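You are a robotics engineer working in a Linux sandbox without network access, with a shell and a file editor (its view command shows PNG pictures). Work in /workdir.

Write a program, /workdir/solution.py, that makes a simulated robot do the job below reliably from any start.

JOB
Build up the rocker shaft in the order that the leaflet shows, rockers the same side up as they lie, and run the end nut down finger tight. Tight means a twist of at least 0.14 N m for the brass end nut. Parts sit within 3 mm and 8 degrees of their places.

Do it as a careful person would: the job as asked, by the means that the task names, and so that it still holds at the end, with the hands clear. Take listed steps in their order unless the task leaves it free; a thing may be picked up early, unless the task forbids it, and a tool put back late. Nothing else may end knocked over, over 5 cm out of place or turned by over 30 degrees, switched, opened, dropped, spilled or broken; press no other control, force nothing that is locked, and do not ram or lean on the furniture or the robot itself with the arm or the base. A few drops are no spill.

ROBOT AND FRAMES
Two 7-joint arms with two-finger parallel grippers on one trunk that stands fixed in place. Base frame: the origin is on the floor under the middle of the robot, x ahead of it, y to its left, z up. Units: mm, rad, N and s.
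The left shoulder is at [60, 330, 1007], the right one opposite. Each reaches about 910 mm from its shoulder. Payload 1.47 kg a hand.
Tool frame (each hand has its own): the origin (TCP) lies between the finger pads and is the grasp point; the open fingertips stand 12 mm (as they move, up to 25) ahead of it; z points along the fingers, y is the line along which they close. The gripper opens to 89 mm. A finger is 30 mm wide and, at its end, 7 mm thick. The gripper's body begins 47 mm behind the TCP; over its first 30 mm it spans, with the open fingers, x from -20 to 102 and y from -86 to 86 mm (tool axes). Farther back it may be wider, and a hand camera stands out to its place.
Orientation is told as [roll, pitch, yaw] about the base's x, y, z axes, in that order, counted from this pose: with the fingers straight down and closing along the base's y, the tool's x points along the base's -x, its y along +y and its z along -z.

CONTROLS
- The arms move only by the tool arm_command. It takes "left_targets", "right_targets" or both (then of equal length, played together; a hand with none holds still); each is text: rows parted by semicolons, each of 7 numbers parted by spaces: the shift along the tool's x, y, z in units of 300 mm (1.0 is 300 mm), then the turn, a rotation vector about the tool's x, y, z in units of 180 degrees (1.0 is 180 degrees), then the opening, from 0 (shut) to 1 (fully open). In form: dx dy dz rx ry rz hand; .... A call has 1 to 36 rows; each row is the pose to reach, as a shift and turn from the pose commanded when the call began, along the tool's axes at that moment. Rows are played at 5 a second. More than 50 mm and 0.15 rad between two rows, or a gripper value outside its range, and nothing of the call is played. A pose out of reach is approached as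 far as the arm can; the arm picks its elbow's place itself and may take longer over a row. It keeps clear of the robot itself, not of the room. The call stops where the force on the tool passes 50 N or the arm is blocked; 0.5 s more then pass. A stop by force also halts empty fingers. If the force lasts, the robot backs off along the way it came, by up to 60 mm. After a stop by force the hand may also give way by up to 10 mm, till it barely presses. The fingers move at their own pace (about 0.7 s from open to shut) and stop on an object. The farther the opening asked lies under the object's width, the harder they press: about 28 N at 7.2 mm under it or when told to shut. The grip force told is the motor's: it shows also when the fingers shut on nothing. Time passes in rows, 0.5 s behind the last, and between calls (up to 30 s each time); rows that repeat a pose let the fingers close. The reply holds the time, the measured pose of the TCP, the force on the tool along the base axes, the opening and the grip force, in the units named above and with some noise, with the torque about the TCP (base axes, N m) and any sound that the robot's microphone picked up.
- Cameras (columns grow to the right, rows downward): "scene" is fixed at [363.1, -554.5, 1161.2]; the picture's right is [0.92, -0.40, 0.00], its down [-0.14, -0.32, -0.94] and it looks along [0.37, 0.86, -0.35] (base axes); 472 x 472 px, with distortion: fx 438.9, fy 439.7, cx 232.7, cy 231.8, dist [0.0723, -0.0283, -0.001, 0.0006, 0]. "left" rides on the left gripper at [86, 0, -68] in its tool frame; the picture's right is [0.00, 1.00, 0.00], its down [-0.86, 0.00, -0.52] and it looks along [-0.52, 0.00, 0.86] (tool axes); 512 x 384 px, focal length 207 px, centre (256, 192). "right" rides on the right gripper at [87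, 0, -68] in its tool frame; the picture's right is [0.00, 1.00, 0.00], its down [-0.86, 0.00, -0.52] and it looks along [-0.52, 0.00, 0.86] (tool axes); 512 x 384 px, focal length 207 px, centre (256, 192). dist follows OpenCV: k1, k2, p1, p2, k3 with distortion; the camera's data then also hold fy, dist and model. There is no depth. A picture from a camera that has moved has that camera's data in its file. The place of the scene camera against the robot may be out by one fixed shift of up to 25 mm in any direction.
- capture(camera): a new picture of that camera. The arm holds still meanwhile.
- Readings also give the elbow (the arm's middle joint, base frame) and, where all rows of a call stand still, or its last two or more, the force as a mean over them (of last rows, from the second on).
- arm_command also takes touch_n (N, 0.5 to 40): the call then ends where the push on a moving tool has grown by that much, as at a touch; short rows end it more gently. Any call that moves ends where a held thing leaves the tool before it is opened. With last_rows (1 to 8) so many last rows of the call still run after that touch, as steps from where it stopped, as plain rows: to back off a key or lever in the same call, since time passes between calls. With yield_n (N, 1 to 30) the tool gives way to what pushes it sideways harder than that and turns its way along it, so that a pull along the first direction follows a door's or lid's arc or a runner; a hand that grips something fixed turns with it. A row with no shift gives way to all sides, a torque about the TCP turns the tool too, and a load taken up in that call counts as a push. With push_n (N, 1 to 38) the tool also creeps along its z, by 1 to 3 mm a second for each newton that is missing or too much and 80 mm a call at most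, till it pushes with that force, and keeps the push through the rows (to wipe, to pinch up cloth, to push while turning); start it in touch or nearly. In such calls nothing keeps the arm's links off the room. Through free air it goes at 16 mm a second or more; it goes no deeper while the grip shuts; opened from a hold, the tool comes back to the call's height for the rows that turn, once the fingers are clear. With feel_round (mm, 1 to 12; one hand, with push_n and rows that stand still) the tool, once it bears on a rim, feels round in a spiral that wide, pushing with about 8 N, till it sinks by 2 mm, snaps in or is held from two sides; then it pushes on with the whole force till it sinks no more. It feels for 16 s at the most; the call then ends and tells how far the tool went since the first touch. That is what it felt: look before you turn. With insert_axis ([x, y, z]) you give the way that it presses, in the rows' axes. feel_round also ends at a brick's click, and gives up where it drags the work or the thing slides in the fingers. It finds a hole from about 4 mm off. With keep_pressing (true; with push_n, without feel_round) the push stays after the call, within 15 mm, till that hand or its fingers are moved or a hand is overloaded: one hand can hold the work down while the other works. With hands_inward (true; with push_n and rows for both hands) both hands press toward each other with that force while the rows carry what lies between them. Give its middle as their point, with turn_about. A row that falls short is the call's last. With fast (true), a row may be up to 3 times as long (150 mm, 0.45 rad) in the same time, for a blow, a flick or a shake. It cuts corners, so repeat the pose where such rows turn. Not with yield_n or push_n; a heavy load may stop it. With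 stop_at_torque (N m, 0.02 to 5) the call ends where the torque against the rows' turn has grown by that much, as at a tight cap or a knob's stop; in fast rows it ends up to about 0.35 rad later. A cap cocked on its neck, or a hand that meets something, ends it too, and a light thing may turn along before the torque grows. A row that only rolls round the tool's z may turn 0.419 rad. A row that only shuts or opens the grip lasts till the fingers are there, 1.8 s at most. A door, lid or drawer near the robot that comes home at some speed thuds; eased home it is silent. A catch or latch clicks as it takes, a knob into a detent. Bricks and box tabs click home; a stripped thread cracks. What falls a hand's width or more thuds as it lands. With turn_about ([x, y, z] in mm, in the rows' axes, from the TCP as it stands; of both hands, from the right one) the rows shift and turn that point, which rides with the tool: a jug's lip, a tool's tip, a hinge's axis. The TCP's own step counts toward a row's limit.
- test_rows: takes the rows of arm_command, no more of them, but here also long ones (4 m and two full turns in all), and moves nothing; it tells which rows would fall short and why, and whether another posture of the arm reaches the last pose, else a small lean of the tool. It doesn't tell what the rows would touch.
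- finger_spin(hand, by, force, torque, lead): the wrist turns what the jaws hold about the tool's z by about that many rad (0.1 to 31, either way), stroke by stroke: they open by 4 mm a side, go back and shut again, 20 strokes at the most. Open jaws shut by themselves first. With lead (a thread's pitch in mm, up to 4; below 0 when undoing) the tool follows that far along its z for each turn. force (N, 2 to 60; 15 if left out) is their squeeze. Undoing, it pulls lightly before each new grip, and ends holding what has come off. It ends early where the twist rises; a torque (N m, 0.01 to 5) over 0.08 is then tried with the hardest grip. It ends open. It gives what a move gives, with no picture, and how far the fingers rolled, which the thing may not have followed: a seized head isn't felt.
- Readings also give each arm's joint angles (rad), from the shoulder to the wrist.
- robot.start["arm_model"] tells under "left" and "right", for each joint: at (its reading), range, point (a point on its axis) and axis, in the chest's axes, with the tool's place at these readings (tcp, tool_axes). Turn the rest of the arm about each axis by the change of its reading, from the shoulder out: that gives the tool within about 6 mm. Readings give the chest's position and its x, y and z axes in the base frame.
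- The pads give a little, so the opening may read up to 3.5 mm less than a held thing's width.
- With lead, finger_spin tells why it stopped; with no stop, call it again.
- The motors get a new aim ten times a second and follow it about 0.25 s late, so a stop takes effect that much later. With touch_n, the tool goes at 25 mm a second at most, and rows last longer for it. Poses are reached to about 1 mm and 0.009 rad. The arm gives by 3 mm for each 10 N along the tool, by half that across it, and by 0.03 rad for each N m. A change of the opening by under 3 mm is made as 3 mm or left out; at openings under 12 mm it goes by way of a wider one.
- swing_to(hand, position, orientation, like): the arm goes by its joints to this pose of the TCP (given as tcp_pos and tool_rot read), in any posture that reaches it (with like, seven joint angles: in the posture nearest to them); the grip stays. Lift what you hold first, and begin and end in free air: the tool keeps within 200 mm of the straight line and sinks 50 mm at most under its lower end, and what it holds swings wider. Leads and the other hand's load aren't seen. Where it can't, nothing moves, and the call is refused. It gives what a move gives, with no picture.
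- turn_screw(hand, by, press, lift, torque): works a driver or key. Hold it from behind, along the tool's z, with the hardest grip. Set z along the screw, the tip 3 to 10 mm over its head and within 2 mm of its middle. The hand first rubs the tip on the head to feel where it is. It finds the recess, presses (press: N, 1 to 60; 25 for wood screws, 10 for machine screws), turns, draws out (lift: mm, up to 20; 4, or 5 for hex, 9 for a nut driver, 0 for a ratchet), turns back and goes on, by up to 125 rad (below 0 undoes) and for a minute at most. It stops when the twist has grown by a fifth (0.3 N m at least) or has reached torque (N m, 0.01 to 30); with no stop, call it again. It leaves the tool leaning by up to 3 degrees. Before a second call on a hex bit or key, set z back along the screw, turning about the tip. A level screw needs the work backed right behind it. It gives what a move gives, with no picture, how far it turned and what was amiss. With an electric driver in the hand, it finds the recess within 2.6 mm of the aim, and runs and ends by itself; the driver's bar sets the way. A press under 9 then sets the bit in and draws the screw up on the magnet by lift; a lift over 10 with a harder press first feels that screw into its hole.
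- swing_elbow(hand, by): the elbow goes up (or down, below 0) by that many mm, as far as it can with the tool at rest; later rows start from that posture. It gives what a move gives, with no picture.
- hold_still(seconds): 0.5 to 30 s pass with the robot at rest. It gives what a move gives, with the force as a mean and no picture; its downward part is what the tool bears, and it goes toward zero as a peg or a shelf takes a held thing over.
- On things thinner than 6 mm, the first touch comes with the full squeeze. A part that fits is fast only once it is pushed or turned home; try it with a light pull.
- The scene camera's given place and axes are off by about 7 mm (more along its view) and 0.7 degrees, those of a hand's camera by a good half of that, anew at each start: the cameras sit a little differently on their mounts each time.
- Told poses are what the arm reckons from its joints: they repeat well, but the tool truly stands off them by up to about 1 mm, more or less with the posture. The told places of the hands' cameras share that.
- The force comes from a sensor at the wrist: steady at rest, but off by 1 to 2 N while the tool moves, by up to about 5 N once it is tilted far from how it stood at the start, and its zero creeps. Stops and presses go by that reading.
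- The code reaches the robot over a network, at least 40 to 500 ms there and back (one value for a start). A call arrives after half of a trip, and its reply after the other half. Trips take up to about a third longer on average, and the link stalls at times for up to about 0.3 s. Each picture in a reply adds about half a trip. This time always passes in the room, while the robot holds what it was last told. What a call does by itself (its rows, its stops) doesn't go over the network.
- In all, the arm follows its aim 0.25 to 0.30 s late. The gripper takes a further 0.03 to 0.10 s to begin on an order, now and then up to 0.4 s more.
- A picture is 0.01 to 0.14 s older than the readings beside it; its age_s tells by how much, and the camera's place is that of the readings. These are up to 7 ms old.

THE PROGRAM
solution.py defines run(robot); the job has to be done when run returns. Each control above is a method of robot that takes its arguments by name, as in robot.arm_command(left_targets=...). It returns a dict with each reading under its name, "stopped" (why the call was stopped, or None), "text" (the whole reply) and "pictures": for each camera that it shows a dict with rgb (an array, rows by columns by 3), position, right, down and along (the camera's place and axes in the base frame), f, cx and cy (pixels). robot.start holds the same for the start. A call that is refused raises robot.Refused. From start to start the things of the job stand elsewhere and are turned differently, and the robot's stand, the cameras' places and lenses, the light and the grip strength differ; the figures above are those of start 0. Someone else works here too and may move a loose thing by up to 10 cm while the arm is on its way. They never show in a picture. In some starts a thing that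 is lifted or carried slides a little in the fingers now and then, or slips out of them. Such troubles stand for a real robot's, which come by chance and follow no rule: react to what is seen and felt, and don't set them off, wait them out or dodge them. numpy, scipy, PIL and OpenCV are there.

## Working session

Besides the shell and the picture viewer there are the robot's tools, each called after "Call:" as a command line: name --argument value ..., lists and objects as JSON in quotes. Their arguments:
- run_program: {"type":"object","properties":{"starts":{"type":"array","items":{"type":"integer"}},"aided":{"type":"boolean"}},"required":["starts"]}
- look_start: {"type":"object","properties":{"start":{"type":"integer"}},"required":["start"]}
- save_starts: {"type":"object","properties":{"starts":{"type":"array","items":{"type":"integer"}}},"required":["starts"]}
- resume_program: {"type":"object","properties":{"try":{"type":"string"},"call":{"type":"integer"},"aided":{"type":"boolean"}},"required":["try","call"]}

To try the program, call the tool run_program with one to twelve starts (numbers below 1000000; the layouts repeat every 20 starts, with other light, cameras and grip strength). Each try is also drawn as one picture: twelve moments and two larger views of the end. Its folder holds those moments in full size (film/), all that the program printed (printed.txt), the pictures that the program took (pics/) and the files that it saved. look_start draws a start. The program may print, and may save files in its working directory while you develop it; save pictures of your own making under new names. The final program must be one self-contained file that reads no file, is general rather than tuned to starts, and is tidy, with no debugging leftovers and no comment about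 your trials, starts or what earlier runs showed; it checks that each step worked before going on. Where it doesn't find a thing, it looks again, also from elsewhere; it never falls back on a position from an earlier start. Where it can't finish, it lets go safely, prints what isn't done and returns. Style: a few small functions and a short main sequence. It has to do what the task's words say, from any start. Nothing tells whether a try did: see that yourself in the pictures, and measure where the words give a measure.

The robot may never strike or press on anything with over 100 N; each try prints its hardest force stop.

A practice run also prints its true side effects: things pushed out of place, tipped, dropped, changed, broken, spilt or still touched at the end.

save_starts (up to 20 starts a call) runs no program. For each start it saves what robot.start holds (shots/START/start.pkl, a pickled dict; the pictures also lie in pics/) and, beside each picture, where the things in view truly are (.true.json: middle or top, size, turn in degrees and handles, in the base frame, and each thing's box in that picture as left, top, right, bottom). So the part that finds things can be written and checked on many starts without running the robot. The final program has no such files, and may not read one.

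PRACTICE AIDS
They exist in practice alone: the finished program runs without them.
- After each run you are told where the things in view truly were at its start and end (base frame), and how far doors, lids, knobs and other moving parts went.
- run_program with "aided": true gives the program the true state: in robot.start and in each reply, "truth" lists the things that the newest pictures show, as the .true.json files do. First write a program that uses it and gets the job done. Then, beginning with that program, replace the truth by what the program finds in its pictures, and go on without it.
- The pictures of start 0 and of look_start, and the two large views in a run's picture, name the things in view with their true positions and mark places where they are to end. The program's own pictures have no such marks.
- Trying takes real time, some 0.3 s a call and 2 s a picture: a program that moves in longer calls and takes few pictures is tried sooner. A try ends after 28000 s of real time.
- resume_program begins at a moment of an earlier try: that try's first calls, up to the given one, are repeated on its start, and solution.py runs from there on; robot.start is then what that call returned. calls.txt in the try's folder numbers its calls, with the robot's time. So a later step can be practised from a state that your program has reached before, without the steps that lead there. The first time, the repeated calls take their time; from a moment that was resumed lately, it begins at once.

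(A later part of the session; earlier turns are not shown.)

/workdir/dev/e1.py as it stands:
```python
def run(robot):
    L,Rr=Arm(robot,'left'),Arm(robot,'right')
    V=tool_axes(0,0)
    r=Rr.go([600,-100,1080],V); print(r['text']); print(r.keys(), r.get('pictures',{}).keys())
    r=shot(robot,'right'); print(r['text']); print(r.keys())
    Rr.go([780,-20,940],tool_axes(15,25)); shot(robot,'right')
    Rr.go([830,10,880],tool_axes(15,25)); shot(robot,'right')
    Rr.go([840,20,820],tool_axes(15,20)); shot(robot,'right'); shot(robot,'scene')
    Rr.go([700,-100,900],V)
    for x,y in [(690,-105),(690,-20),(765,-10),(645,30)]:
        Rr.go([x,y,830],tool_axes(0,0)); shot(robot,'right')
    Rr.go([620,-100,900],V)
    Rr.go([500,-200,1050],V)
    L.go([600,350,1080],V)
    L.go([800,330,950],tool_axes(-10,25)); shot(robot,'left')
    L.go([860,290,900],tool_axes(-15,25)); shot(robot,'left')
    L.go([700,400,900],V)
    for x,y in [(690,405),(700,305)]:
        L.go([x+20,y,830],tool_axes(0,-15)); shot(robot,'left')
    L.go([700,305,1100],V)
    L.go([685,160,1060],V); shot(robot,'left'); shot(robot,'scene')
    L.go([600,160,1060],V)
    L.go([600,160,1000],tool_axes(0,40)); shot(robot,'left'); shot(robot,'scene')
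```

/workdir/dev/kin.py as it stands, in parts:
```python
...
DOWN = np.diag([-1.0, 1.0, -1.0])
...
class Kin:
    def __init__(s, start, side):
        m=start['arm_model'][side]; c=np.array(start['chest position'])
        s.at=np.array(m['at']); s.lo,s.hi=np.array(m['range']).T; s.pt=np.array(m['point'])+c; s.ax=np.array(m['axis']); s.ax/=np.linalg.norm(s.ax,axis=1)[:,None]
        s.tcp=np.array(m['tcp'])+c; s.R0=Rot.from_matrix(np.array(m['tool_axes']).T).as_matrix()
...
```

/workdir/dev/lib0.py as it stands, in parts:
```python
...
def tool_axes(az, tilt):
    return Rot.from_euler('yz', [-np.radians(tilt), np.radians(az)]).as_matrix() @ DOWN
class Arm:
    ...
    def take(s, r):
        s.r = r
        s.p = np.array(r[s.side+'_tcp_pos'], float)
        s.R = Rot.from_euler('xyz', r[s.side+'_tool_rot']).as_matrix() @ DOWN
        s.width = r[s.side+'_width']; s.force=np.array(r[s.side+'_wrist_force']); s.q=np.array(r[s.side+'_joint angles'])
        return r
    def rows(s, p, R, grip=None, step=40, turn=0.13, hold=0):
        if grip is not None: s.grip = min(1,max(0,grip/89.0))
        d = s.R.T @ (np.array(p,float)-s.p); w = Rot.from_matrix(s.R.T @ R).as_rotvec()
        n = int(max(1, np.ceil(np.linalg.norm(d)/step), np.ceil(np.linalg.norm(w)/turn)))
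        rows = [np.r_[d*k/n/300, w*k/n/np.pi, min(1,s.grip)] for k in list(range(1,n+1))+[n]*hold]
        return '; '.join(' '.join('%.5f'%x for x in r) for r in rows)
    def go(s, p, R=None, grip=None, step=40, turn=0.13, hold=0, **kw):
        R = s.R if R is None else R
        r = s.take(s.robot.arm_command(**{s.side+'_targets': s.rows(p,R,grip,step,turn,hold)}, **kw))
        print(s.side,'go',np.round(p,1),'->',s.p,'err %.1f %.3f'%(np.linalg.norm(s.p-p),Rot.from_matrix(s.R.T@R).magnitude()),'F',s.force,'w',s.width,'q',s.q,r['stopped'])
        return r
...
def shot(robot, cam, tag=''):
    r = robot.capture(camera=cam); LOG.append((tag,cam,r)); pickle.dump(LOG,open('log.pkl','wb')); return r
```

View /workdir/v/a.png

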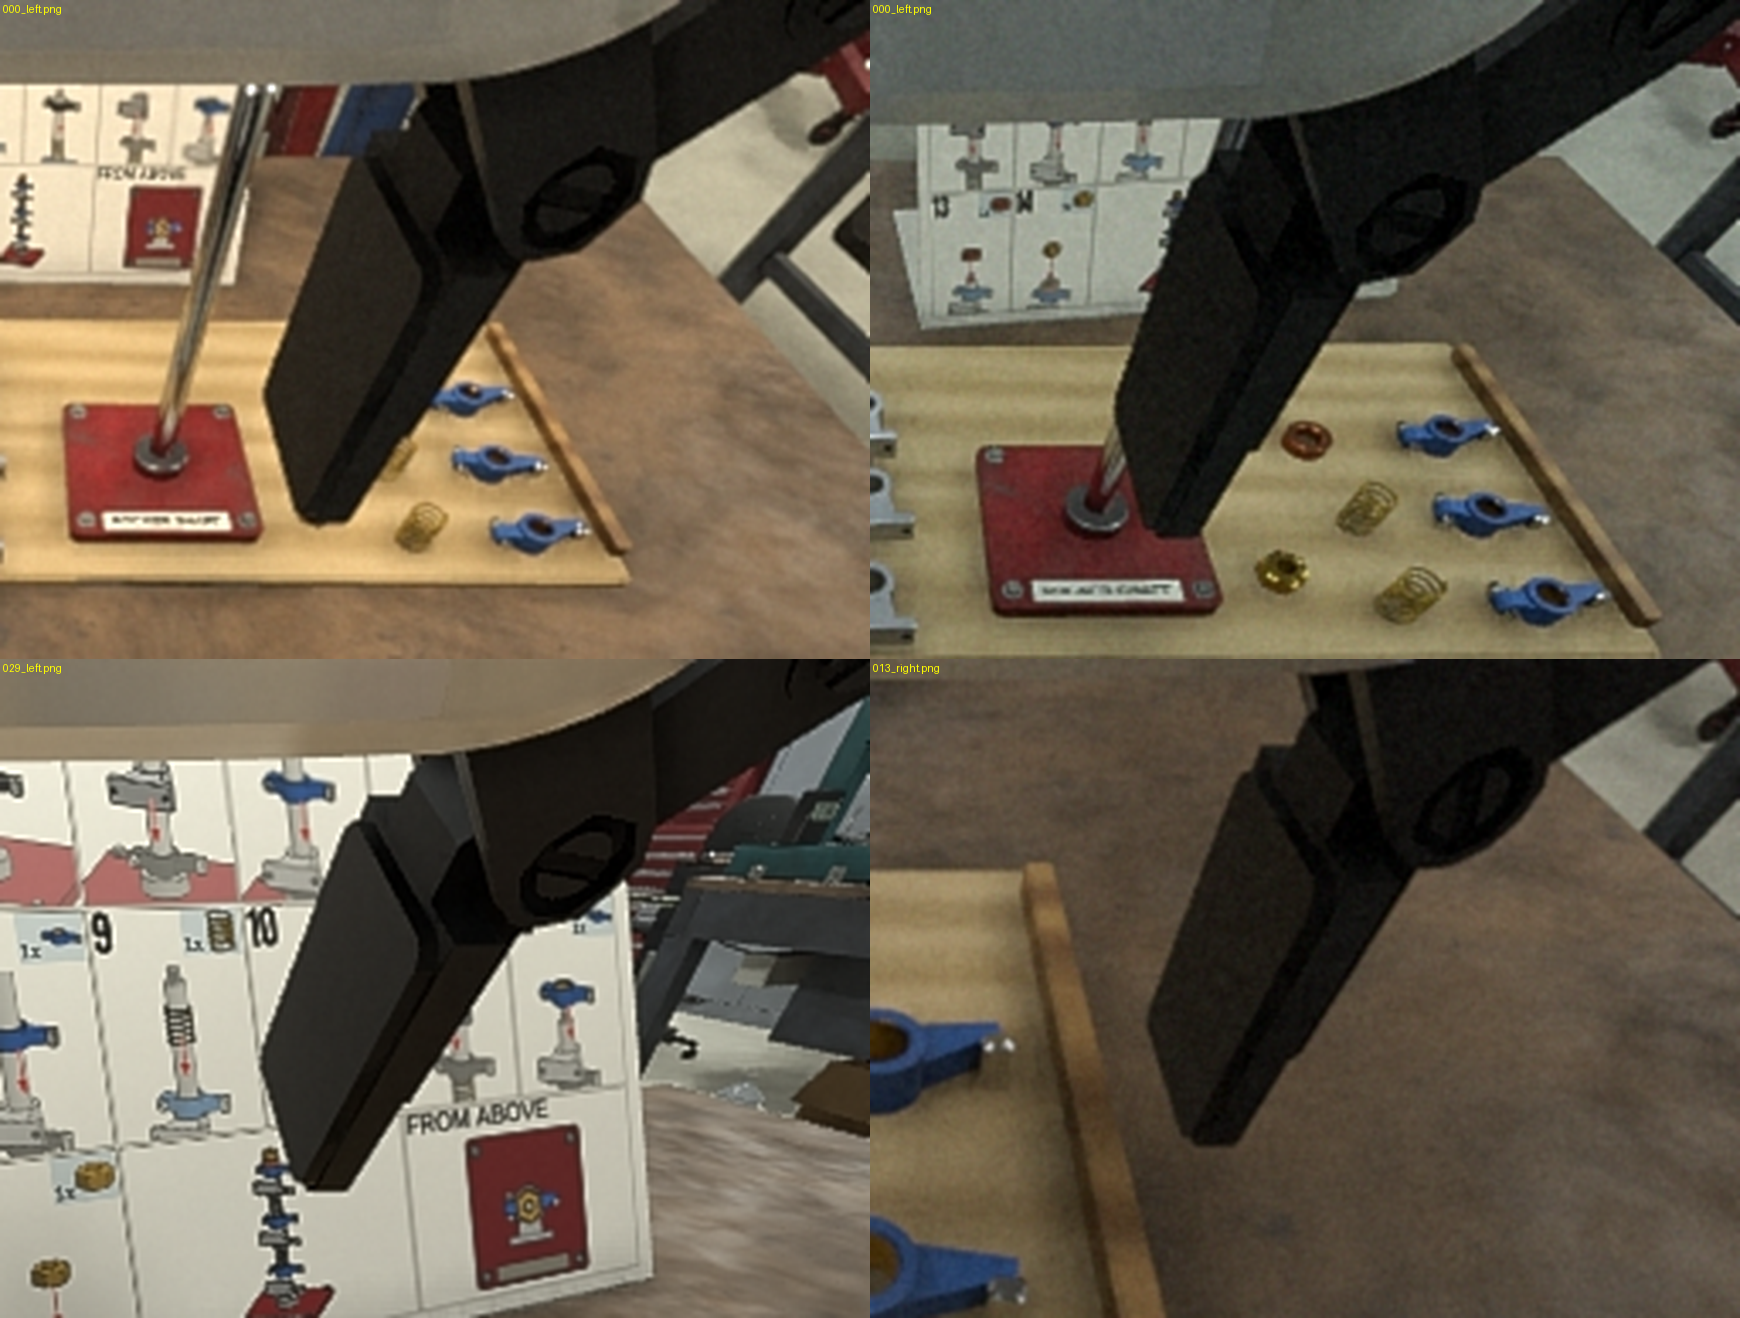

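```bash
cd /workdir; cat > dev/fing.py <<'EOF'
import pickle,numpy as np,sys,cv2,glob
sys.path.insert(0,'dev')
from kin import *
from scipy.ndimage import map_coordinates, gaussian_filter
np.set_printoptions(precision=2,suppress=True,linewidth=160)
def proj(P,C,A,f=206.9):
    q=(P-C)@A; return q[...,:2]/q[...,2:]*f+[255.5,191.5]
def pts(g,h):
    xf,xn,zt,th,zt2,xn2=g
    P=[];D=[];O=[]
    for s in(1,-1):
        for a,b,n,out in (((xf,h,-18),(xf,h,7),14,(-1,-1,0)),((-11,h,zt),(11,h,zt),12,(0,-1,1)),((xn,h+1.8,zt2),(xn,h+4.5,zt2),4,(1,0,1)),((xn2,h+th,-3),(xn2,h+th,8),8,(1,1,0))):
            m=np.array([1,s,1]);a=np.array(a)*m;b=np.array(b)*m
            P+=list(np.linspace(a,b,n));D+=[b-a]*n;O+=[np.array(out)*m]*n
    return np.array(P),np.array(D,float),np.array(O,float)
def normals(P,D,O,C,A):
    u=proj(P,C,A);t=proj(P+D*1e-3,C,A)-u;n=t[:,::-1]*[1,-1];n/=np.linalg.norm(n,axis=1)[:,None]
    o=proj(P+O*.1,C,A)-u; n*=np.sign((n*o).sum(1))[:,None]; return u,n
def edges(I,u,n,reach):
    s=np.arange(-reach-1,reach+1.01,.25)
    X=u[:,None]+n[:,None]*s[None,:,None]
    pr=map_coordinates(I,[X[...,1],X[...,0]],order=1,mode='nearest')
    g=pr[:,8:]-pr[:,:-8]; s=s[4:-4]
    k=g.argmax(1); w=np.maximum(g-.5*g.max(1)[:,None],0)*(abs(s-s[k][:,None])<1.6)
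    return (w*s).sum(1)/(w.sum(1)+1e-9),g.max(1)
def cam(e,C,A): return C+e[:3],Rot.from_rotvec(np.radians(e[3:])).as_matrix()@A
def calib(rgb,C,A,h,g):
    I=rgb.astype(float).mean(2); I=gaussian_filter(I,.6)
    P,D,O=pts(g,h); e=np.zeros(6)
    u,n=normals(P,D,O,C,A)
    dark=np.median(map_coordinates(I,(u-6*n).T[::-1],order=1))
    J=np.clip(I,0,dark+35)
    grid=np.stack(np.meshgrid(*[np.arange(-9,9.1,1)]*3),-1).reshape(-1,3)
    U=proj(P[None]-grid[:,None],C,A)
    sc=(map_coordinates(J,np.moveaxis((U+1.5*n)[...,::-1],-1,0),order=1)-map_coordinates(J,np.moveaxis((U-1.5*n)[...,::-1],-1,0),order=1)).sum(1)
    e[:3]=grid[sc.argmax()]
    for reach in (2.5,1.5):
        u,n=normals(P,D,O,*cam(e,C,A)); d,w=edges(I,u,n,reach); T=u+n*d[:,None]; W=np.clip(w/25,0,1)
        f=lambda e: np.r_[((proj(P,*cam(e,C,A))-T)*n).sum(1)*W/.4,e[:3]/2.5,e[3:]/.25]
        r=least_squares(f,e,loss='soft_l1'); e=r.x
    return e,T,n,W,np.median(abs(r.fun[:-6]))*.4
if __name__=='__main__':
    data=[]
    for fn in sorted(glob.glob('shots/*/start.pkl')):
        s=pickle.load(open(fn,'rb'))
        for side in('left','right'):
            p=s['pictures'][side];R=Rot.from_euler('xyz',s[side+'_tool_rot']).as_matrix()@DOWN
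            data.append((p['rgb'],R.T@(p['position']-s[side+'_tcp_pos']),R.T@np.c_[p['right'],p['down'],p['along']],s[side+'_width']/2))
    g=np.array([-15,15,11.8,6,11.8,15])
    for it in range(4):
        res=[calib(*d,g) for d in data]
        E=np.array([r[0] for r in res]); print('g',g,'mean',E.mean(0),'sd',E.std(0),'res',np.mean([r[4] for r in res]))
        def f(x):
            gg=x[:6];out=[]
            for d,r,e in zip(data,res,x[6:].reshape(-1,6)):
                P=pts(gg,d[3])[0]; out+=[((proj(P,*cam(e,d[1],d[2]))-r[1])*r[2]).sum(1)*r[3]/.4,e[:3]/2.5,e[3:]/.25]
            out.append((gg-[-15,15,11.8,6,11.8,15])/2); out.append([(gg[0]+gg[1])/.1,(gg[2]-11.8)/.1])
            return np.concatenate(out)
        g=least_squares(f,np.r_[g,E.ravel()],loss='soft_l1',max_nfev=6).x[:6]
    print(np.c_[E,[r[4] for r in res]][:12]); print(g)
    d,r=data[6],res[6]
    im=cv2.resize(d[0],None,fx=4,fy=4,interpolation=cv2.INTER_CUBIC)
    for p in proj(pts(g,d[3])[0],*cam(r[0],d[1],d[2])): cv2.circle(im,tuple(((p+.5)*4).astype(int)),1,(0,255,0),-1)
    cv2.imwrite('v/a.png',im[800:1450,400:1700,::-1])
    print(np.mean([((proj(pts(g,d[3])[0],*cam(r[0],d[1],d[2]))-r[1])*r[2]).sum(1) for d,r in zip(data,res)],0).reshape(2,-1))
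EOF
time python3 dev/fing.py
```

```text
g [-15.   15.   11.8   6.   11.8  15. ] mean [-1.02  0.33  2.92 -0.01 -0.56  0.02] sd [2.92 2.23 4.08 0.23 0.34 0.17] res 0.2682605956617203
g [-15.19  14.68  12.01   6.17  11.48  15.12] mean [-1.31  0.33  2.97 -0.02 -0.5   0.02] sd [2.93 2.24 4.04 0.24 0.33 0.19] res 0.25731637626743364
g [-15.4   14.62  12.21   6.42  11.37  15.31] mean [-1.76  0.33  2.41 -0.02 -0.07  0.02] sd [2.95 2.28 4.05 0.26 0.24 0.21] res 0.10201786672935347
g [-14.26  14.29  11.48   6.35  12.28  16.7 ] mean [-0.65  0.32  1.51 -0.02  0.04  0.02] sd [2.96 2.26 4.07 0.26 0.21 0.22] res 0.08949847793826514
[[-2.   -2.07 -0.74 -0.24 -0.03  0.22  0.08]
 [ 3.22  1.88  1.48 -0.03  0.27  0.17  0.07]
 [ 5.39  0.08 -1.9  -0.38 -0.04 -0.06  0.08]
 [-2.54 -0.87 -0.03 -0.09  0.33  0.32  0.1 ]
 [-1.99 -2.22  6.52  0.22 -0.03  0.13  0.08]
 [ 2.66 -1.72 -1.62  0.44 -0.15 -0.16  0.07]
 [ 0.1   0.49 -0.07  0.05  0.18  0.01  0.14]
 [-3.91  0.56 -1.18 -0.05  0.1   0.1   0.06]
 [-1.01  0.45 -0.06 -0.08 -0.   -0.38  0.07]
 [ 2.74  2.44  1.9   0.01  0.02  0.08  0.07]
 [ 3.56  1.42 -0.58 -0.05  0.05 -0.04  0.1 ]
 [ 0.97 -1.78 -2.63  0.66 -0.65  0.35  0.15]]
[-14.53  14.54  11.75   6.35  11.93  16.43]
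[[ 0.12  0.2   0.22  0.25  0.24  0.22  0.27  0.23  0.2   0.22  0.21  0.24  0.22  0.25  0.28  0.28  0.29  0.3   0.3   0.29  0.26  0.26  0.25  0.24  0.22  0.16
   0.35 -0.21 -0.2  -0.16 -0.4  -0.4  -0.39 -0.39 -0.41 -0.39 -0.43 -0.33]
 [ 0.24  0.24  0.21  0.22  0.21  0.26  0.25  0.22  0.18  0.22  0.28  0.26  0.26  0.23  0.3   0.27  0.31  0.28  0.23  0.25  0.22  0.29  0.28  0.26  0.19  0.23
   0.27 -0.18 -0.13 -0.15 -0.4  -0.4  -0.38 -0.42 -0.37 -0.37 -0.35 -0.34]]
real	0m35.200s
user	0m37.691s
sys	0m0.879s
```

View /workdir/v/a.png

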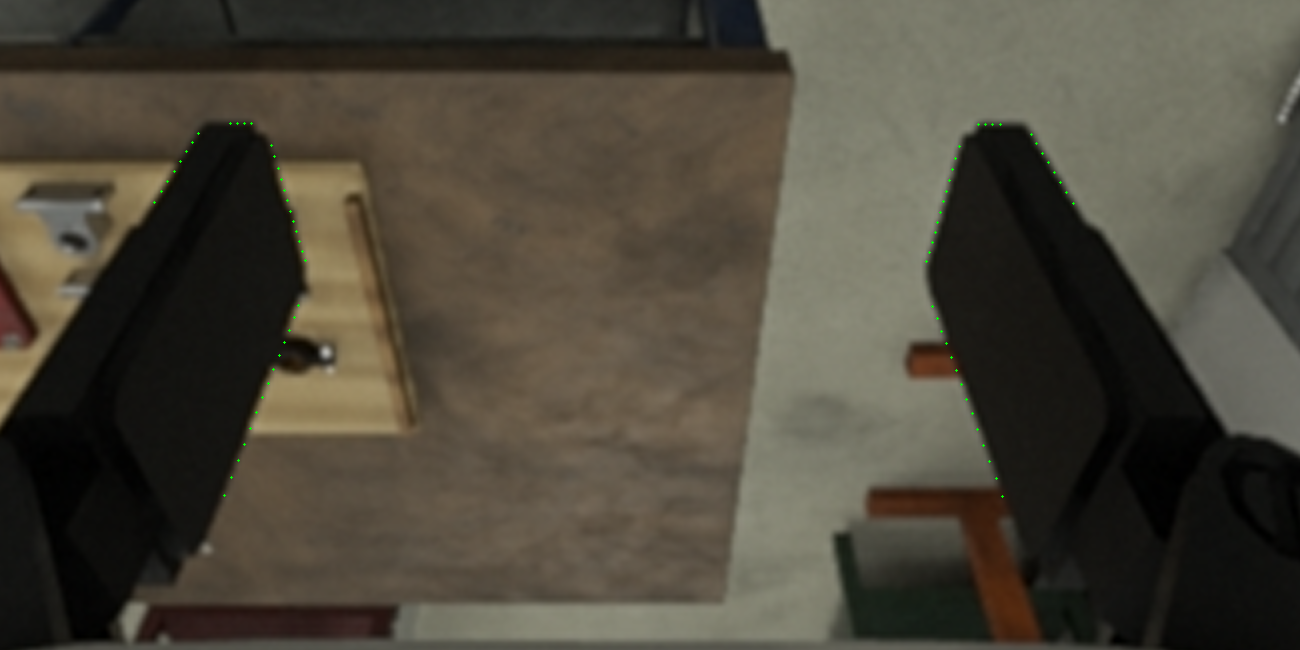

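```bash
cd /workdir; cat > dev/rect.py <<'EOF'
import sys; sys.path.insert(0,'dev')
from fing import *
import json
G=np.array([-14.53,14.54,11.75,6.35,11.93,16.43])
def load(run,n,side):
    from PIL import Image
    j=json.load(open(f'{run}/pics/{n:03d}_{side}.json')); rgb=np.array(Image.open(f'{run}/pics/{n:03d}_{side}.png').convert('RGB'))
    return rgb,np.array(j['position']),np.c_[j['right'],j['down'],j['along']]
def mount(start,side):
    s=pickle.load(open(f'shots/{start}/start.pkl','rb'));p=s['pictures'][side];R=Rot.from_euler('xyz',s[side+'_tool_rot']).as_matrix()@DOWN
    C,A=R.T@(p['position']-s[side+'_tcp_pos']),R.T@np.c_[p['right'],p['down'],p['along']]
    e=calib(p['rgb'],C,A,s[side+'_width']/2,G)[0]
    C2,A2=cam(e,C,A); return A.T@(C2-C),A.T@A2
def rect(rgb,C,A,c,z,half=45,sc=9):
    g=(np.arange(2*half*sc)+.5)/sc-half
    X,Y=np.meshgrid(c[0]-g,c[1]-g,indexing='ij'); u=proj(np.stack([X,Y,X*0+z],-1),C,A).astype(np.float32)
    im=cv2.remap(rgb,u[...,0],u[...,1],cv2.INTER_CUBIC)
    for k in range(-40,41,10):
        for l in range(-40,41,10): cv2.circle(im,((half+k)*sc,(half+l)*sc),2 if k or l else 4,(255,0,0),-1)
    return im
if __name__=='__main__':
    out=[]
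    for n,side,c,z in ((13,'right',(622,-109),768),(33,'left',(620,305),772),(33,'left',(621,410),768),(20,'right',(645,45),764)):
        d,dA=mount(0,side);rgb,C,A=load('runs/002_start0',n,side); print(C)
        out.append(rect(rgb,C+A@d,A@dA,c,z))
    cv2.imwrite('v/a.png',np.vstack([np.hstack(out[:2]),np.hstack(out[2:])])[...,::-1])
EOF
python3 dev/rect.py
```

```text
[ 604.  -104.9  897.6]
[643.3 406.1 917.6]
[643.3 406.1 917.6]
[558.9  31.6 897.8]
```

View /workdir/v/a.png

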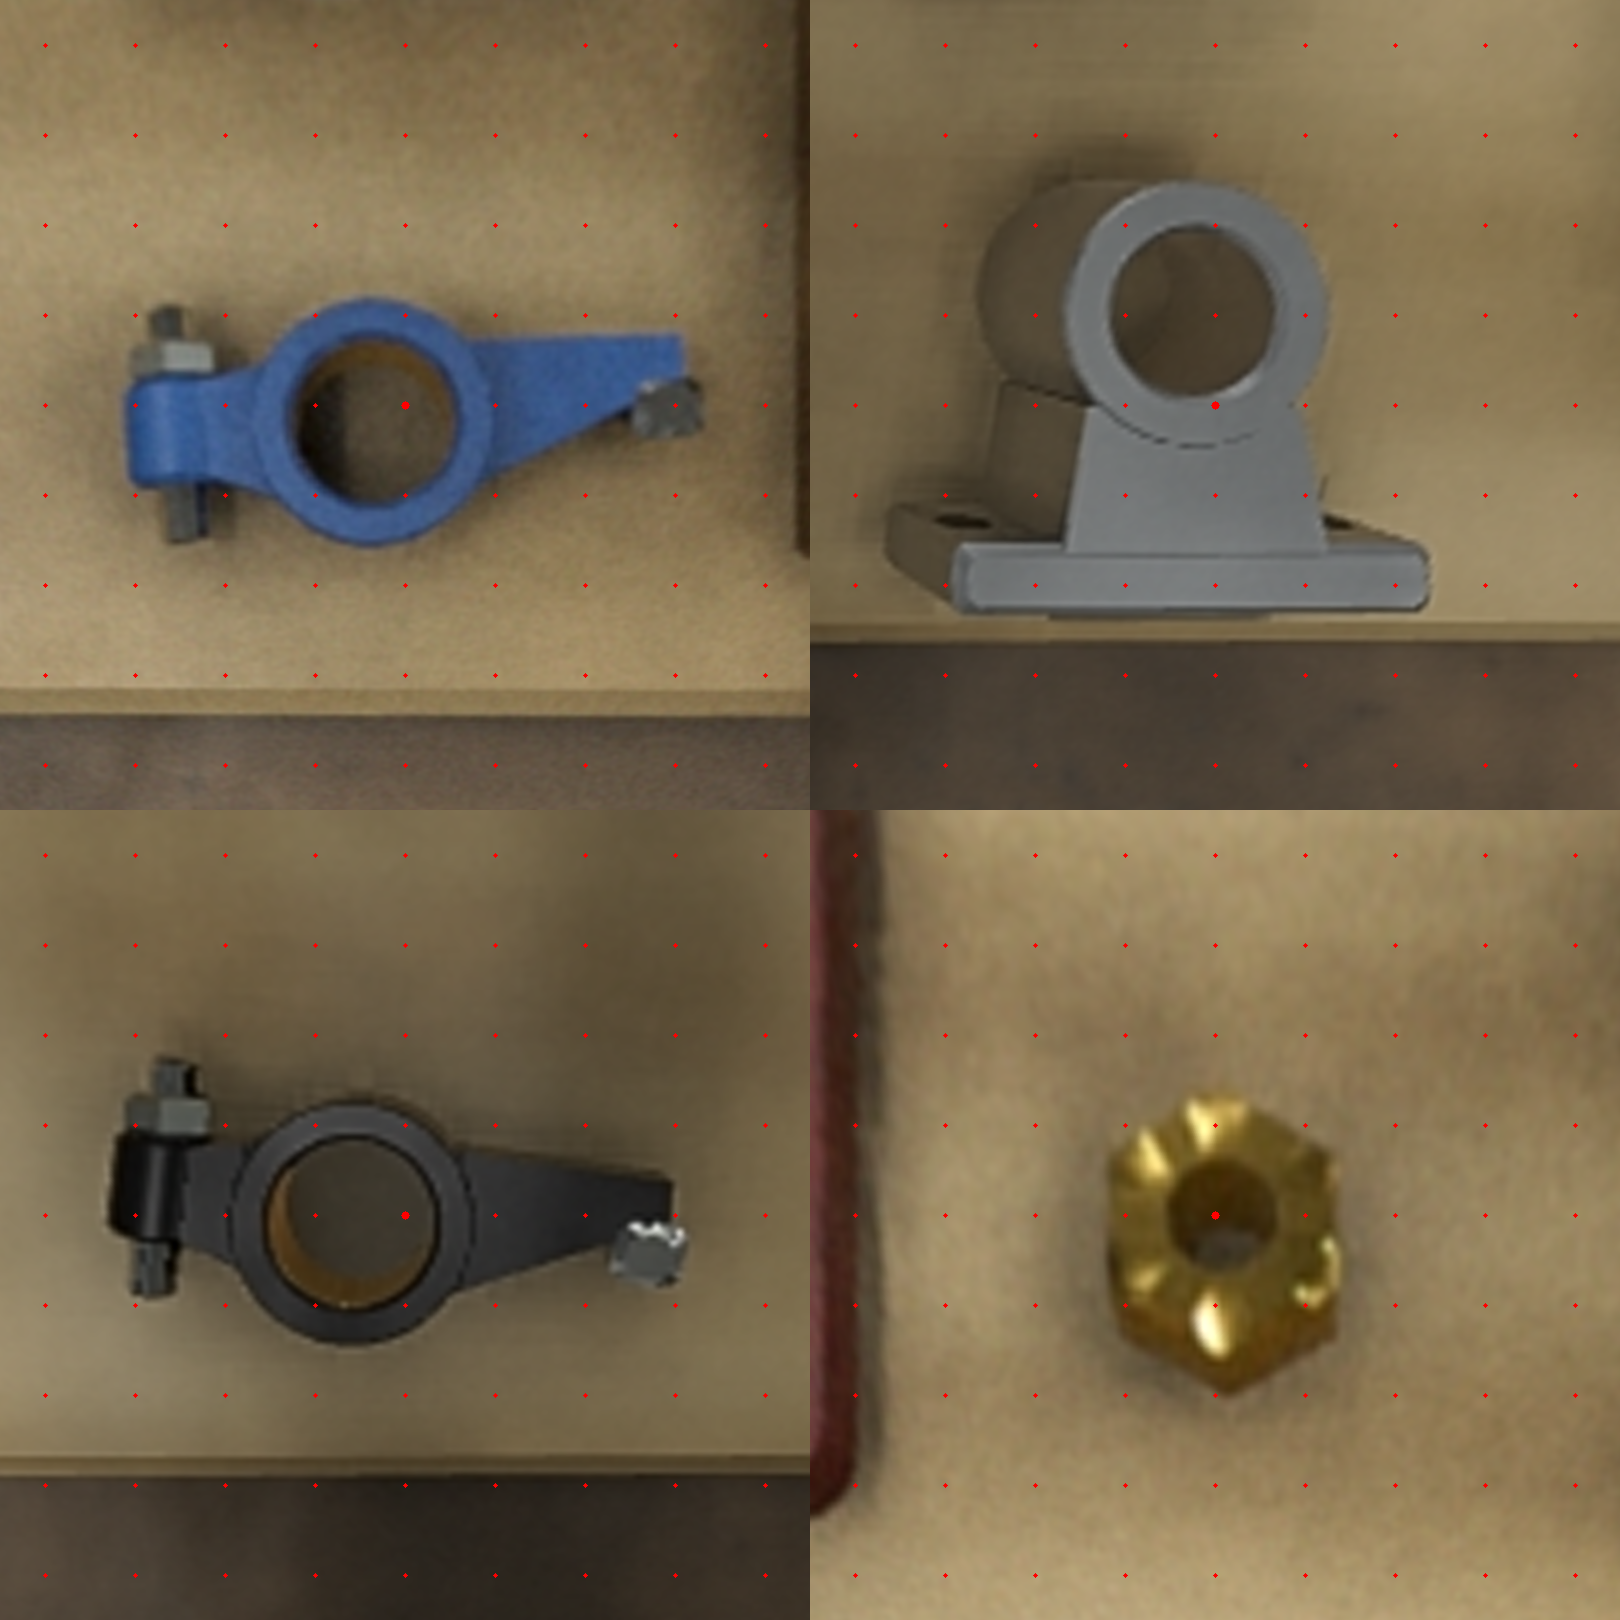

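```bash
cd /workdir; cat > dev/e3.py <<'EOF'
def swing(A,p,R,like):
    r=A.take(A.robot.swing_to(hand=A.side,position=[float(x) for x in p],orientation=[float(x) for x in Rot.from_matrix(R@DOWN).as_euler('xyz')],like=like)); print('swing',A.p,A.q,r['stopped'])
def still(A):
    r=A.take(A.robot.hold_still(seconds=0.6)); return r
def dirv(a): return np.array([np.cos(np.radians(a)),np.sin(np.radians(a)),0])
T=40; AHEAD=8.5; DEPTH=29.0
def hub(t):
    c=np.array(t['centre']); y=t['yaw']
    if 'rocker' in t['name']: c=c-5*dirv(y)-0.5*dirv(y+90)
    if 'pedestal' in t['name']: c=c+9*dirv(y+90)
    c[2]=752; return c
def truth(robot,cam,name):
    r=shot(robot,cam); return [t for t in r['truth'] if name in t['name']]
def run(robot):
    L,Rr=Arm(robot,'left'),Arm(robot,'right')
    swing(L,[600,350,950],tool_axes(-40,T),[-0.3,.5,.1,1.8,.7,.7,1.5])
    swing(Rr,[600,-150,950],tool_axes(68,T),[0.1,.6,.3,1.8,.7,.5,1.5])
    S=np.array([685.,160,0]); top=774
    seq=[('black',L,-70,28,16,1.5),('pedestal',L,-8,30,20,1.5),('blue',Rr,68,28,16,1.5),('spring',Rr,55,25,30,8)]*3
    seq[-1]=('collar',Rr,55,31,10,1.0)
    for name,A,az,w,h,up in seq:
        print('=====',name)
        cand=[t for t in truth(robot,A.side,name) if t['centre'][2]<768 and np.hypot(t['centre'][0]-685,t['centre'][1]-160)>40]
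        t=min(cand,key=lambda t:t['centre'][0]); 
        da=(t['yaw']+90) if name in('black','blue','pedestal') else 0
        R=tool_axes(az+da,T); p=hub(t)-AHEAD*dirv(az+da)+[0,0,DEPTH+up]
        A.go(p+[0,0,60],R,grip=w+16,hold=1)
        t=min(truth(robot,A.side,name),key=lambda u:np.linalg.norm(np.array(u['centre'])-t['centre']))
        da=(t['yaw']+90) if name in('black','blue','pedestal') else 0
        R=tool_axes(az+da,T); p=hub(t)-AHEAD*dirv(az+da)+[0,0,DEPTH+up]
        A.go(p+[0,0,40],R,hold=1)
        A.go(p,R,step=15,hold=1); A.go(p,R)
        A.go(p,R,grip=w-9); print('grip',A.width,A.r[A.side+'_finger_force'])
        A.go(p+[0,0,50],R)
        R=tool_axes(az,T); q=S-AHEAD*dirv(az)+[0,0,DEPTH+up]
        A.go(q-60*dirv(az)+[0,0,850],R)
        A.go(q-60*dirv(az)+[0,0,1022],R)
        A.go(q+[0,0,1020],R,hold=1); A.go(q+[0,0,1019],R)
        print(truth(robot,A.side,name))
        r=A.go(q+[0,0,985],R,touch_n=2,step=3); print('INSERT bottom at',A.p[2]-DEPTH-up,A.force)
        if r['stopped']:
            ax=A.R.T@[0,0,-1]
            r=A.take(robot.arm_command(**{A.side+'_targets':A.rows(A.p,A.R,hold=3)},push_n=4,feel_round=4,insert_axis=[float(x) for x in ax]))
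            print('FEEL',A.p-q,A.force,r['text'].split('\n')[-1],r['stopped'])
            q[:2]=A.p[:2]
        A.go(q+[0,0,top+12],R,step=15)
        A.go(q+[0,0,top-5],R,step=2,touch_n=3); still(A); print('SEAT bottom at',A.p[2]-DEPTH-up,'expected',top,A.force,A.width)
        top+=h
        A.go(A.p,A.R,grip=w+14)
        A.go(A.p-50*dirv(az)+[0,0,30],A.R)
        A.go([600,350,950] if A is L else [600,-150,950],tool_axes(-40 if A is L else 68,T),grip=89)
    print(truth(robot,'left',''))
    shot(robot,'scene')
EOF
cat dev/lib0.py dev/e3.py > solution.py; python3 - <<'EOF'
import pickle
l=pickle.load(open('/workdir/runs/002_start0/log.pkl','rb')); print(str(l[0][2]['truth'])[:500])
EOF
```

```text
[{'name': 'black exhaust rocker', 'centre': [692.0, 406.0, 760.0], 'size': [67.0, 29.0, 16.0], 'yaw': -82.0, 'tilt': 0, 'foot_top_z': [752.0, 768.0]}, {'name': 'alloy pedestal', 'centre': [700.0, 304.0, 762.0], 'size': [54.0, 48.0, 20.0], 'yaw': -86.0, 'tilt': 0, 'foot_top_z': [752.0, 772.0]}, {'name': 'blue inlet rocker', 'centre': [767.0, -109.0, 760.0], 'size': [67.0, 29.0, 16.0], 'yaw': -85.0, 'tilt': 0, 'foot_top_z': [752.0, 768.0]}, {'name': 'yellow spacer spring', 'centre': [620.0, -20.0,
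```

Call:
run_program --starts '[12]' --aided true

```text
start 12: the program ran to its end; ended at 407 s after 251 calls; force stops 0; side effects: none; picture: runs/004_start12/film.png
truly, at the start (base frame, mm): black exhaust rocker middle [692.0, 406.0, 760.0], turned -82.0 degrees; alloy pedestal middle [700.0, 304.0, 762.0], turned -86.0 degrees; blue inlet rocker middle [767.0, -109.0, 760.0], turned -85.0 degrees; yellow spacer spring middle [620.0, -20.0, 767.0], turned -90.0 degrees; black exhaust rocker middle [621.0, 410.0, 760.0], turned -96.0 degrees; alloy pedestal middle [780.0, 311.0, 762.0], turned -95.0 degrees; blue inlet rocker middle [691.0, -105.0, 760.0], turned -98.0 degrees; yellow spacer spring middle [690.0, -20.0, 767.0], turned -90.0 degrees; black exhaust rocker middle [766.0, 410.0, 760.0], turned -94.0 degrees; alloy pedestal middle [620.0, 305.0, 762.0], turned -90.0 degrees; blue inlet rocker middle [622.0, -109.0, 760.0], turned -86.0 degrees; bronze thrust collar middle [765.0, -10.0, 757.0], turned -90.0 degrees; brass end nut middle [645.0, 45.0, 758.0], turned -90.0 degrees; rocker shaft stand middle [685.0, 160.0, 884.0], turned -90.0 degrees; rocker job board middle [735.0, 160.0, 752.0], turned -90.0 degrees
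truly, at the end (base frame, mm): black exhaust rocker middle [692.0, 406.0, 760.0], turned -82.0 degrees; alloy pedestal middle [681.0, 151.0, 854.0], turned -23.0 degrees; blue inlet rocker middle [687.0, 156.0, 938.0], turned -83.0 degrees; yellow spacer spring middle [685.0, 160.0, 829.0], turned -66.0 degrees; black exhaust rocker middle [666.0, 212.0, 772.0], turned -107.0 degrees; alloy pedestal middle [675.0, 161.0, 920.0], turned -96.0 degrees; blue inlet rocker middle [689.0, 161.0, 872.0], turned 3.0 degrees; yellow spacer spring middle [685.0, 160.0, 895.0], turned -10.0 degrees; black exhaust rocker middle [766.0, 410.0, 760.0], turned -94.0 degrees; alloy pedestal middle [675.0, 162.0, 788.0], turned -101.0 degrees; blue inlet rocker middle [686.0, 156.0, 806.0], turned -88.0 degrees; bronze thrust collar middle [685.0, 160.0, 951.0], turned -85.0 degrees; brass end nut middle [645.0, 45.0, 758.0], turned -90.0 degrees; rocker shaft stand middle [685.0, 160.0, 884.0], turned -90.0 degrees; rocker job board middle [735.0, 160.0, 752.0], turned -90.0 degrees
3 1045.1] -> [ 651.   113.5 1044.7] err 0.4 0.002 F [-0.4 -0.4  0.2] w 45.2 q [ 0.859  0.504 -0.337  1.435  0.672  0.642  2.374] None
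right go [ 600 -150  950] -> [ 598.8 -150.2  951.2] err 1.7 0.010 F [-0.6 -0.3  0.1] w 88.7 q [ 0.476  0.157 -0.33   2.063  0.977  0.782  1.449] None
[{'name': 'black exhaust rocker', 'centre': [692.0, 406.0, 760.0], 'size': [67.0, 29.0, 16.0], 'yaw': -82.0, 'tilt': 0, 'foot_top_z': [752.0, 768.0]}, {'name': 'alloy pedestal', 'centre': [681.0, 151.0, 854.0], 'size': [54.0, 48.0, 20.0], 'yaw': -23.0, 'tilt': 0, 'foot_top_z': [844.0, 864.0]}, {'name': 'blue inlet rocker', 'centre': [687.0, 156.0, 938.0], 'size': [67.0, 29.0, 16.0], 'yaw': -83.0, 'tilt': 0, 'foot_top_z': [930.0, 946.0]}, {'name': 'yellow spacer spring', 'centre': [685.0, 160.0, 829.0], 'size': [25.0, 25.0, 30.0], 'yaw': -66.0, 'tilt': 0, 'foot_top_z': [814.0, 844.0]}, {'name': 'black exhaust rocker', 'centre': [666.0, 212.0, 772.0], 'size': [67.0, 29.0, 16.0], 'yaw': -107.0, 'tilt': 0, 'foot_top_z': [764.0, 780.0]}, {'name': 'alloy pedestal', 'centre': [675.0, 161.0, 920.0], 'size': [54.0, 48.0, 20.0], 'yaw': -96.0, 'tilt': 0, 'foot_top_z': [910.0, 930.0]}, {'name': 'blue inlet rocker', 'centre': [689.0, 161.0, 872.0], 'size': [67.0, 29.0, 16.0], 'yaw': 3.0, 'tilt': 0, 'foot_top_z': [864.0, 880.0]}, {'name': 'yellow spacer spring', 'centre': [685.0, 160.0, 895.0], 'size': [25.0, 25.0, 30.0], 'yaw': -10.0, 'tilt': 0, 'foot_top_z': [880.0, 910.0]}, {'name': 'black exhaust rocker', 'centre': [766.0, 410.0, 760.0], 'size': [67.0, 29.0, 16.0], 'yaw': -94.0, 'tilt': 0, 'foot_top_z': [752.0, 768.0]}, {'name': 'alloy pedestal', 'centre': [675.0, 162.0, 788.0], 'size': [54.0, 48.0, 20.0], 'yaw': -101.0, 'tilt': 0, 'foot_top_z': [778.0, 798.0]}, {'name': 'blue inlet rocker', 'centre': [686.0, 156.0, 806.0], 'size': [67.0, 29.0, 16.0], 'yaw': -88.0, 'tilt': 0, 'foot_top_z': [798.0, 814.0]}, {'name': 'bronze thrust collar',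 'centre': [685.0, 160.0, 951.0], 'size': [31.0, 31.0, 10.0], 'yaw': -85.0, 'tilt': 0, 'foot_top_z': [946.0, 956.0]}, {'name': 'brass end nut', 'centre': [645.0, 45.0, 758.0], 'size': [26.0, 30.0, 12.0], 'yaw': -90.0, 'tilt': 0, 'foot_top_z': [752.0, 764.0]}, {'name': 'rocker shaft stand', 'centre': [685.0, 160.0, 884.0], 'size': [140.0, 140.0, 264.0], 'yaw': -90.0, 'tilt': 0, 'foot_top_z': [752.0, 1016.0]}, {'name': 'rocker job board', 'centre': [735.0, 160.0, 752.0], 'size': [660.0, 300.0, 24.0], 'yaw': -90.0, 'tilt': 0, 'foot_top_z': [740.0, 764.0]}]
```

```bash
cd /workdir; grep -E "=====|^grip|INSERT|FEEL|SEAT" runs/004_start12/printed.txt | cut -c1-330; sed -n 1,22p runs/004_start12/printed.txt | cut -c1-260
```

```text
===== black
grip 27.5 27.5
INSERT bottom at 984.6 [-0.3  0.2  0.3]
SEAT bottom at 776.6 expected 774 [-2.3 -1.2  1. ] 18.0
===== pedestal
grip 29.2 27.4
INSERT bottom at 1002.4000000000001 [-1.7 -1.2 -1. ]
FEEL [-1.18272142e+00 -5.82971358e-01  9.34100000e+02] [-0.1 -1.1 -1. ] chest axes: [[1.0, 0.0, 0.0], [0.0, 1.0, 0.0], [0.0, 0.0, 1.0]] None
SEAT bottom at 793.5 expected 790 [ 1.5 -1.4 -0.6] 29.2
===== blue
grip 27.5 21.8
INSERT bottom at 999.8 [-0.3 -0.2 -1.1]
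FEEL [-1.15843956e-01  1.81062764e-01  9.19500000e+02] [-0.1 -0.1 -0.8] chest axes: [[1.0, 0.0, 0.0], [0.0, 1.0, 0.0], [0.0, 0.0, 1.0]] None
SEAT bottom at 817.9 expected 810 [ 2.   2.1 -1.4] 27.5
===== spring
grip 25.2 22.5
INSERT bottom at 984.5 [-0.2 -0.2  0.1]
SEAT bottom at 821.4 expected 826 [-0.3 -0.1  0. ] 25.2
===== black
grip 18.7 0.0
INSERT bottom at 970.2 [-0.1  0.   0.3]
SEAT bottom at 850.8 expected 856 [-1.7 -0.9  0.5] 19.3
===== pedestal
grip 29.2 24.7
INSERT bottom at 1003.0999999999999 [-0.3 -0.5 -0.4]
FEEL [-2.82721416e-01 -2.82971358e-01  9.23000000e+02] [ 0.  -0.6 -0.6] chest axes: [[1.0, 0.0, 0.0], [0.0, 1.0, 0.0], [0.0, 0.0, 1.0]] None
SEAT bottom at 867.2 expected 872 [-0.3 -0.8 -0.8] 29.2
===== blue
grip 27.2 22.7
INSERT bottom at 1002.5 [-0.4 -0.1 -0.9]
FEEL [8.41560440e-02 3.81062764e-01 9.44500000e+02] [2.1 2.  0.5] chest axes: [[1.0, 0.0, -0.0001], [0.0, 1.0, -0.0001], [0.0001, 0.0001, 1.0]] None
SEAT bottom at 887.9 expected 892 [1.8 2.3 0.3] 27.2
===== spring
grip 25.2 24.2
INSERT bottom at 992.7 [-0.3  0.4  0.4]
FEEL [5.75399709e-01 2.62792376e-01 9.12200000e+02] [-0.3 -0.2  0.2] chest axes: [[1.0, 0.0, 0.0], [0.0, 1.0, 0.0], [0.0, 0.0, 1.0]] None
SEAT bottom at 903.4 expected 908 [-0.6 -0.2  0.2] 25.2
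===== black
grip 19.3 0.1
INSERT bottom at 970.1 [-0.1  0.4 -0.2]
SEAT bottom at 955.7 expected 938 [-0.2  0.   0.5] 19.3
===== pedestal
grip 29.2 27.3
INSERT bottom at 1004.5999999999999 [ 0.1 -0.7 -0.8]
FEEL [-2.58272142e+00 -2.82971358e-01  9.48100000e+02] [ 0.  -0.9 -1.3] chest axes: [[1.0, 0.0, 0.0], [0.0, 1.0, 0.0], [0.0, 0.0, 1.0]] None
SEAT bottom at 949.3 expected 954 [ 0.  -1.  -1.1] 29.2
===== blue
grip 27.2 27.3
INSERT bottom at 1002.7 [-0.4 -0.2 -0.8]
FEEL [5.84156044e-01 1.68106276e+00 9.30600000e+02] [-0.4  0.   1. ] stopped in row 4 (right hand): it sank and bears again, or is held from two sides; the commanded pose is now the measured one stopped in row 4 (right hand): it sank and bears again, or is held from two sides; the commanded pose is now the measured one
SEAT bottom at 985.3 expected 974 [-0.6 -0.6 -0.6] 27.2
===== collar
grip 31.1 23.2
INSERT bottom at 985.9 [0.5 0.2 0. ]
SEAT bottom at 985.4 expected 990 [-1.1 -2.6  0.8] 31.1
swing [599.9 350.1 949.5] [ 0.021  0.037 -0.187  2.222  0.983  0.632  1.538] None
swing [ 600.5 -150.2  950.1] [-0.096  0.162  0.271  2.063  0.881  0.728  1.499] None
===== black
left go [619.  423.3 842.5] -> [619.9 423.2 842.4] err 0.9 0.005 F [-0.1  0.  -0.1] w 43.9 q [-0.223  0.579 -0.223  1.712  0.888  1.201  0.906] None
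left go [619.  423.3 822.5] -> [618.9 423.2 823.6] err 1.1 0.003 F [-0.2 -0.2  0.3] w 43.9 q [-0.227  0.609 -0.216  1.719  0.906  1.175  0.878] None
left go [619.  423.3 782.5] -> [618.6 423.2 781.7] err 0.9 0.003 F [-0.3  0.1  0.5] w 43.9 q [-0.237  0.688 -0.197  1.716  0.941  1.122  0.82 ] None
left go [619.  423.3 782.5] -> [618.5 423.2 783. ] err 0.7 0.010 F [-0.4  0.2  0.1] w 43.9 q [-0.23   0.682 -0.201  1.719  0.937  1.117  0.834] None
left go [619.  423.3 782.5] -> [620.2 423.  783.1] err 1.4 0.002 F [-0.8 -0.5  2.9] w 27.5 q [-0.236  0.689 -0.197  1.709  0.937  1.126  0.826] None
grip 27.5 27.5
left go [619.  423.3 832.5] -> [618.1 424.  831.9] err 1.3 0.003 F [-0.2 -0.1 -0.7] w 27.5 q [-0.227  0.59  -0.216  1.724  0.895  1.178  0.89 ] None
left go [661.6 224.4 880.5] -> [661.6 224.3 879.9] err 0.6 0.004 F [ 0.3  0.4 -0.9] w 27.2 q [ 0.075  0.452 -0.093  1.827  0.984  0.871  1.251] None
left go [ 661.6  224.4 1052.5] -> [ 661.3  225.  1050.8] err 1.8 0.003 F [-0.1  0.2  0.4] w 20.0 q [ 0.08   0.265 -0.14   1.634  0.784  1.145  1.564] stopped in row 5 (left hand): the held thing left the tool; the commanded pose is now the measured one
left go [ 682.1  168.  1050.5] -> [ 682.3  167.2 1050.8] err 0.9 0.004 F [ 0.  -0.1  0.1] w 20.0 q [ 0.148  0.34  -0.101  1.539  0.77   1.089  1.663] None
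left go [ 682.1  168.  1049.5] -> [ 682.   168.9 1049.4] err 0.9 0.007 F [0.3 0.1 0.1] w 20.0 q [ 0.15   0.335 -0.103  1.553  0.773  1.077  1.665] None
[{'name': 'black exhaust rocker', 'centre': [692.0, 406.0, 760.0], 'size': [67.0, 29.0, 16.0], 'yaw': -82.0, 'tilt': 0, 'foot_top_z': [752.0, 768.0]}, {'name': 'black exhaust rocker', 'centre': [666.0, 212.0, 772.0], 'size': [67.0, 29.0, 16.0], 'yaw': -107.0, 
left go [ 682.1  168.  1015.5] -> [ 681.4  167.9 1015.1] err 0.8 0.005 F [-0.3  0.2  0.3] w 20.0 q [ 0.148  0.358 -0.091  1.609  0.803  1.021  1.599] None
INSERT bottom at 984.6 [-0.3  0.2  0.3]
left go [682.1 168.  816.5] -> [682.4 166.4 817. ] err 1.7 0.007 F [0.1 0.1 0.5] w 20.0 q [0.105 0.634 0.005 1.73  1.044 0.735 1.234] None
left go [682.1 168.  799.5] -> [681.9 167.2 807.1] err 7.6 0.006 F [-2.8 -0.1  1.4] w 18.0 q [0.101 0.651 0.012 1.731 1.061 0.717 1.215] stopped in row 8 (left hand): the force on the tool changed by as much as was asked; the commanded pose now lies on the row
SEAT bottom at 776.6 expected 774 [-2.3 -1.2  1. ] 18.0
left go [681.9 167.2 807.1] -> [682.2 167.6 807.2] err 0.5 0.009 F [-0.3  0.2  0.4] w 41.6 q [0.105 0.649 0.01  1.735 1.061 0.709 1.211] None
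left go [665.1 214.6 837.2] -> [664.9 212.9 836.6] err 1.8 0.000 F [-0.7 -0.1 -0.2] w 41.6 q [ 0.045  0.536 -0.023  1.824  1.028  0.785  1.187] None
```

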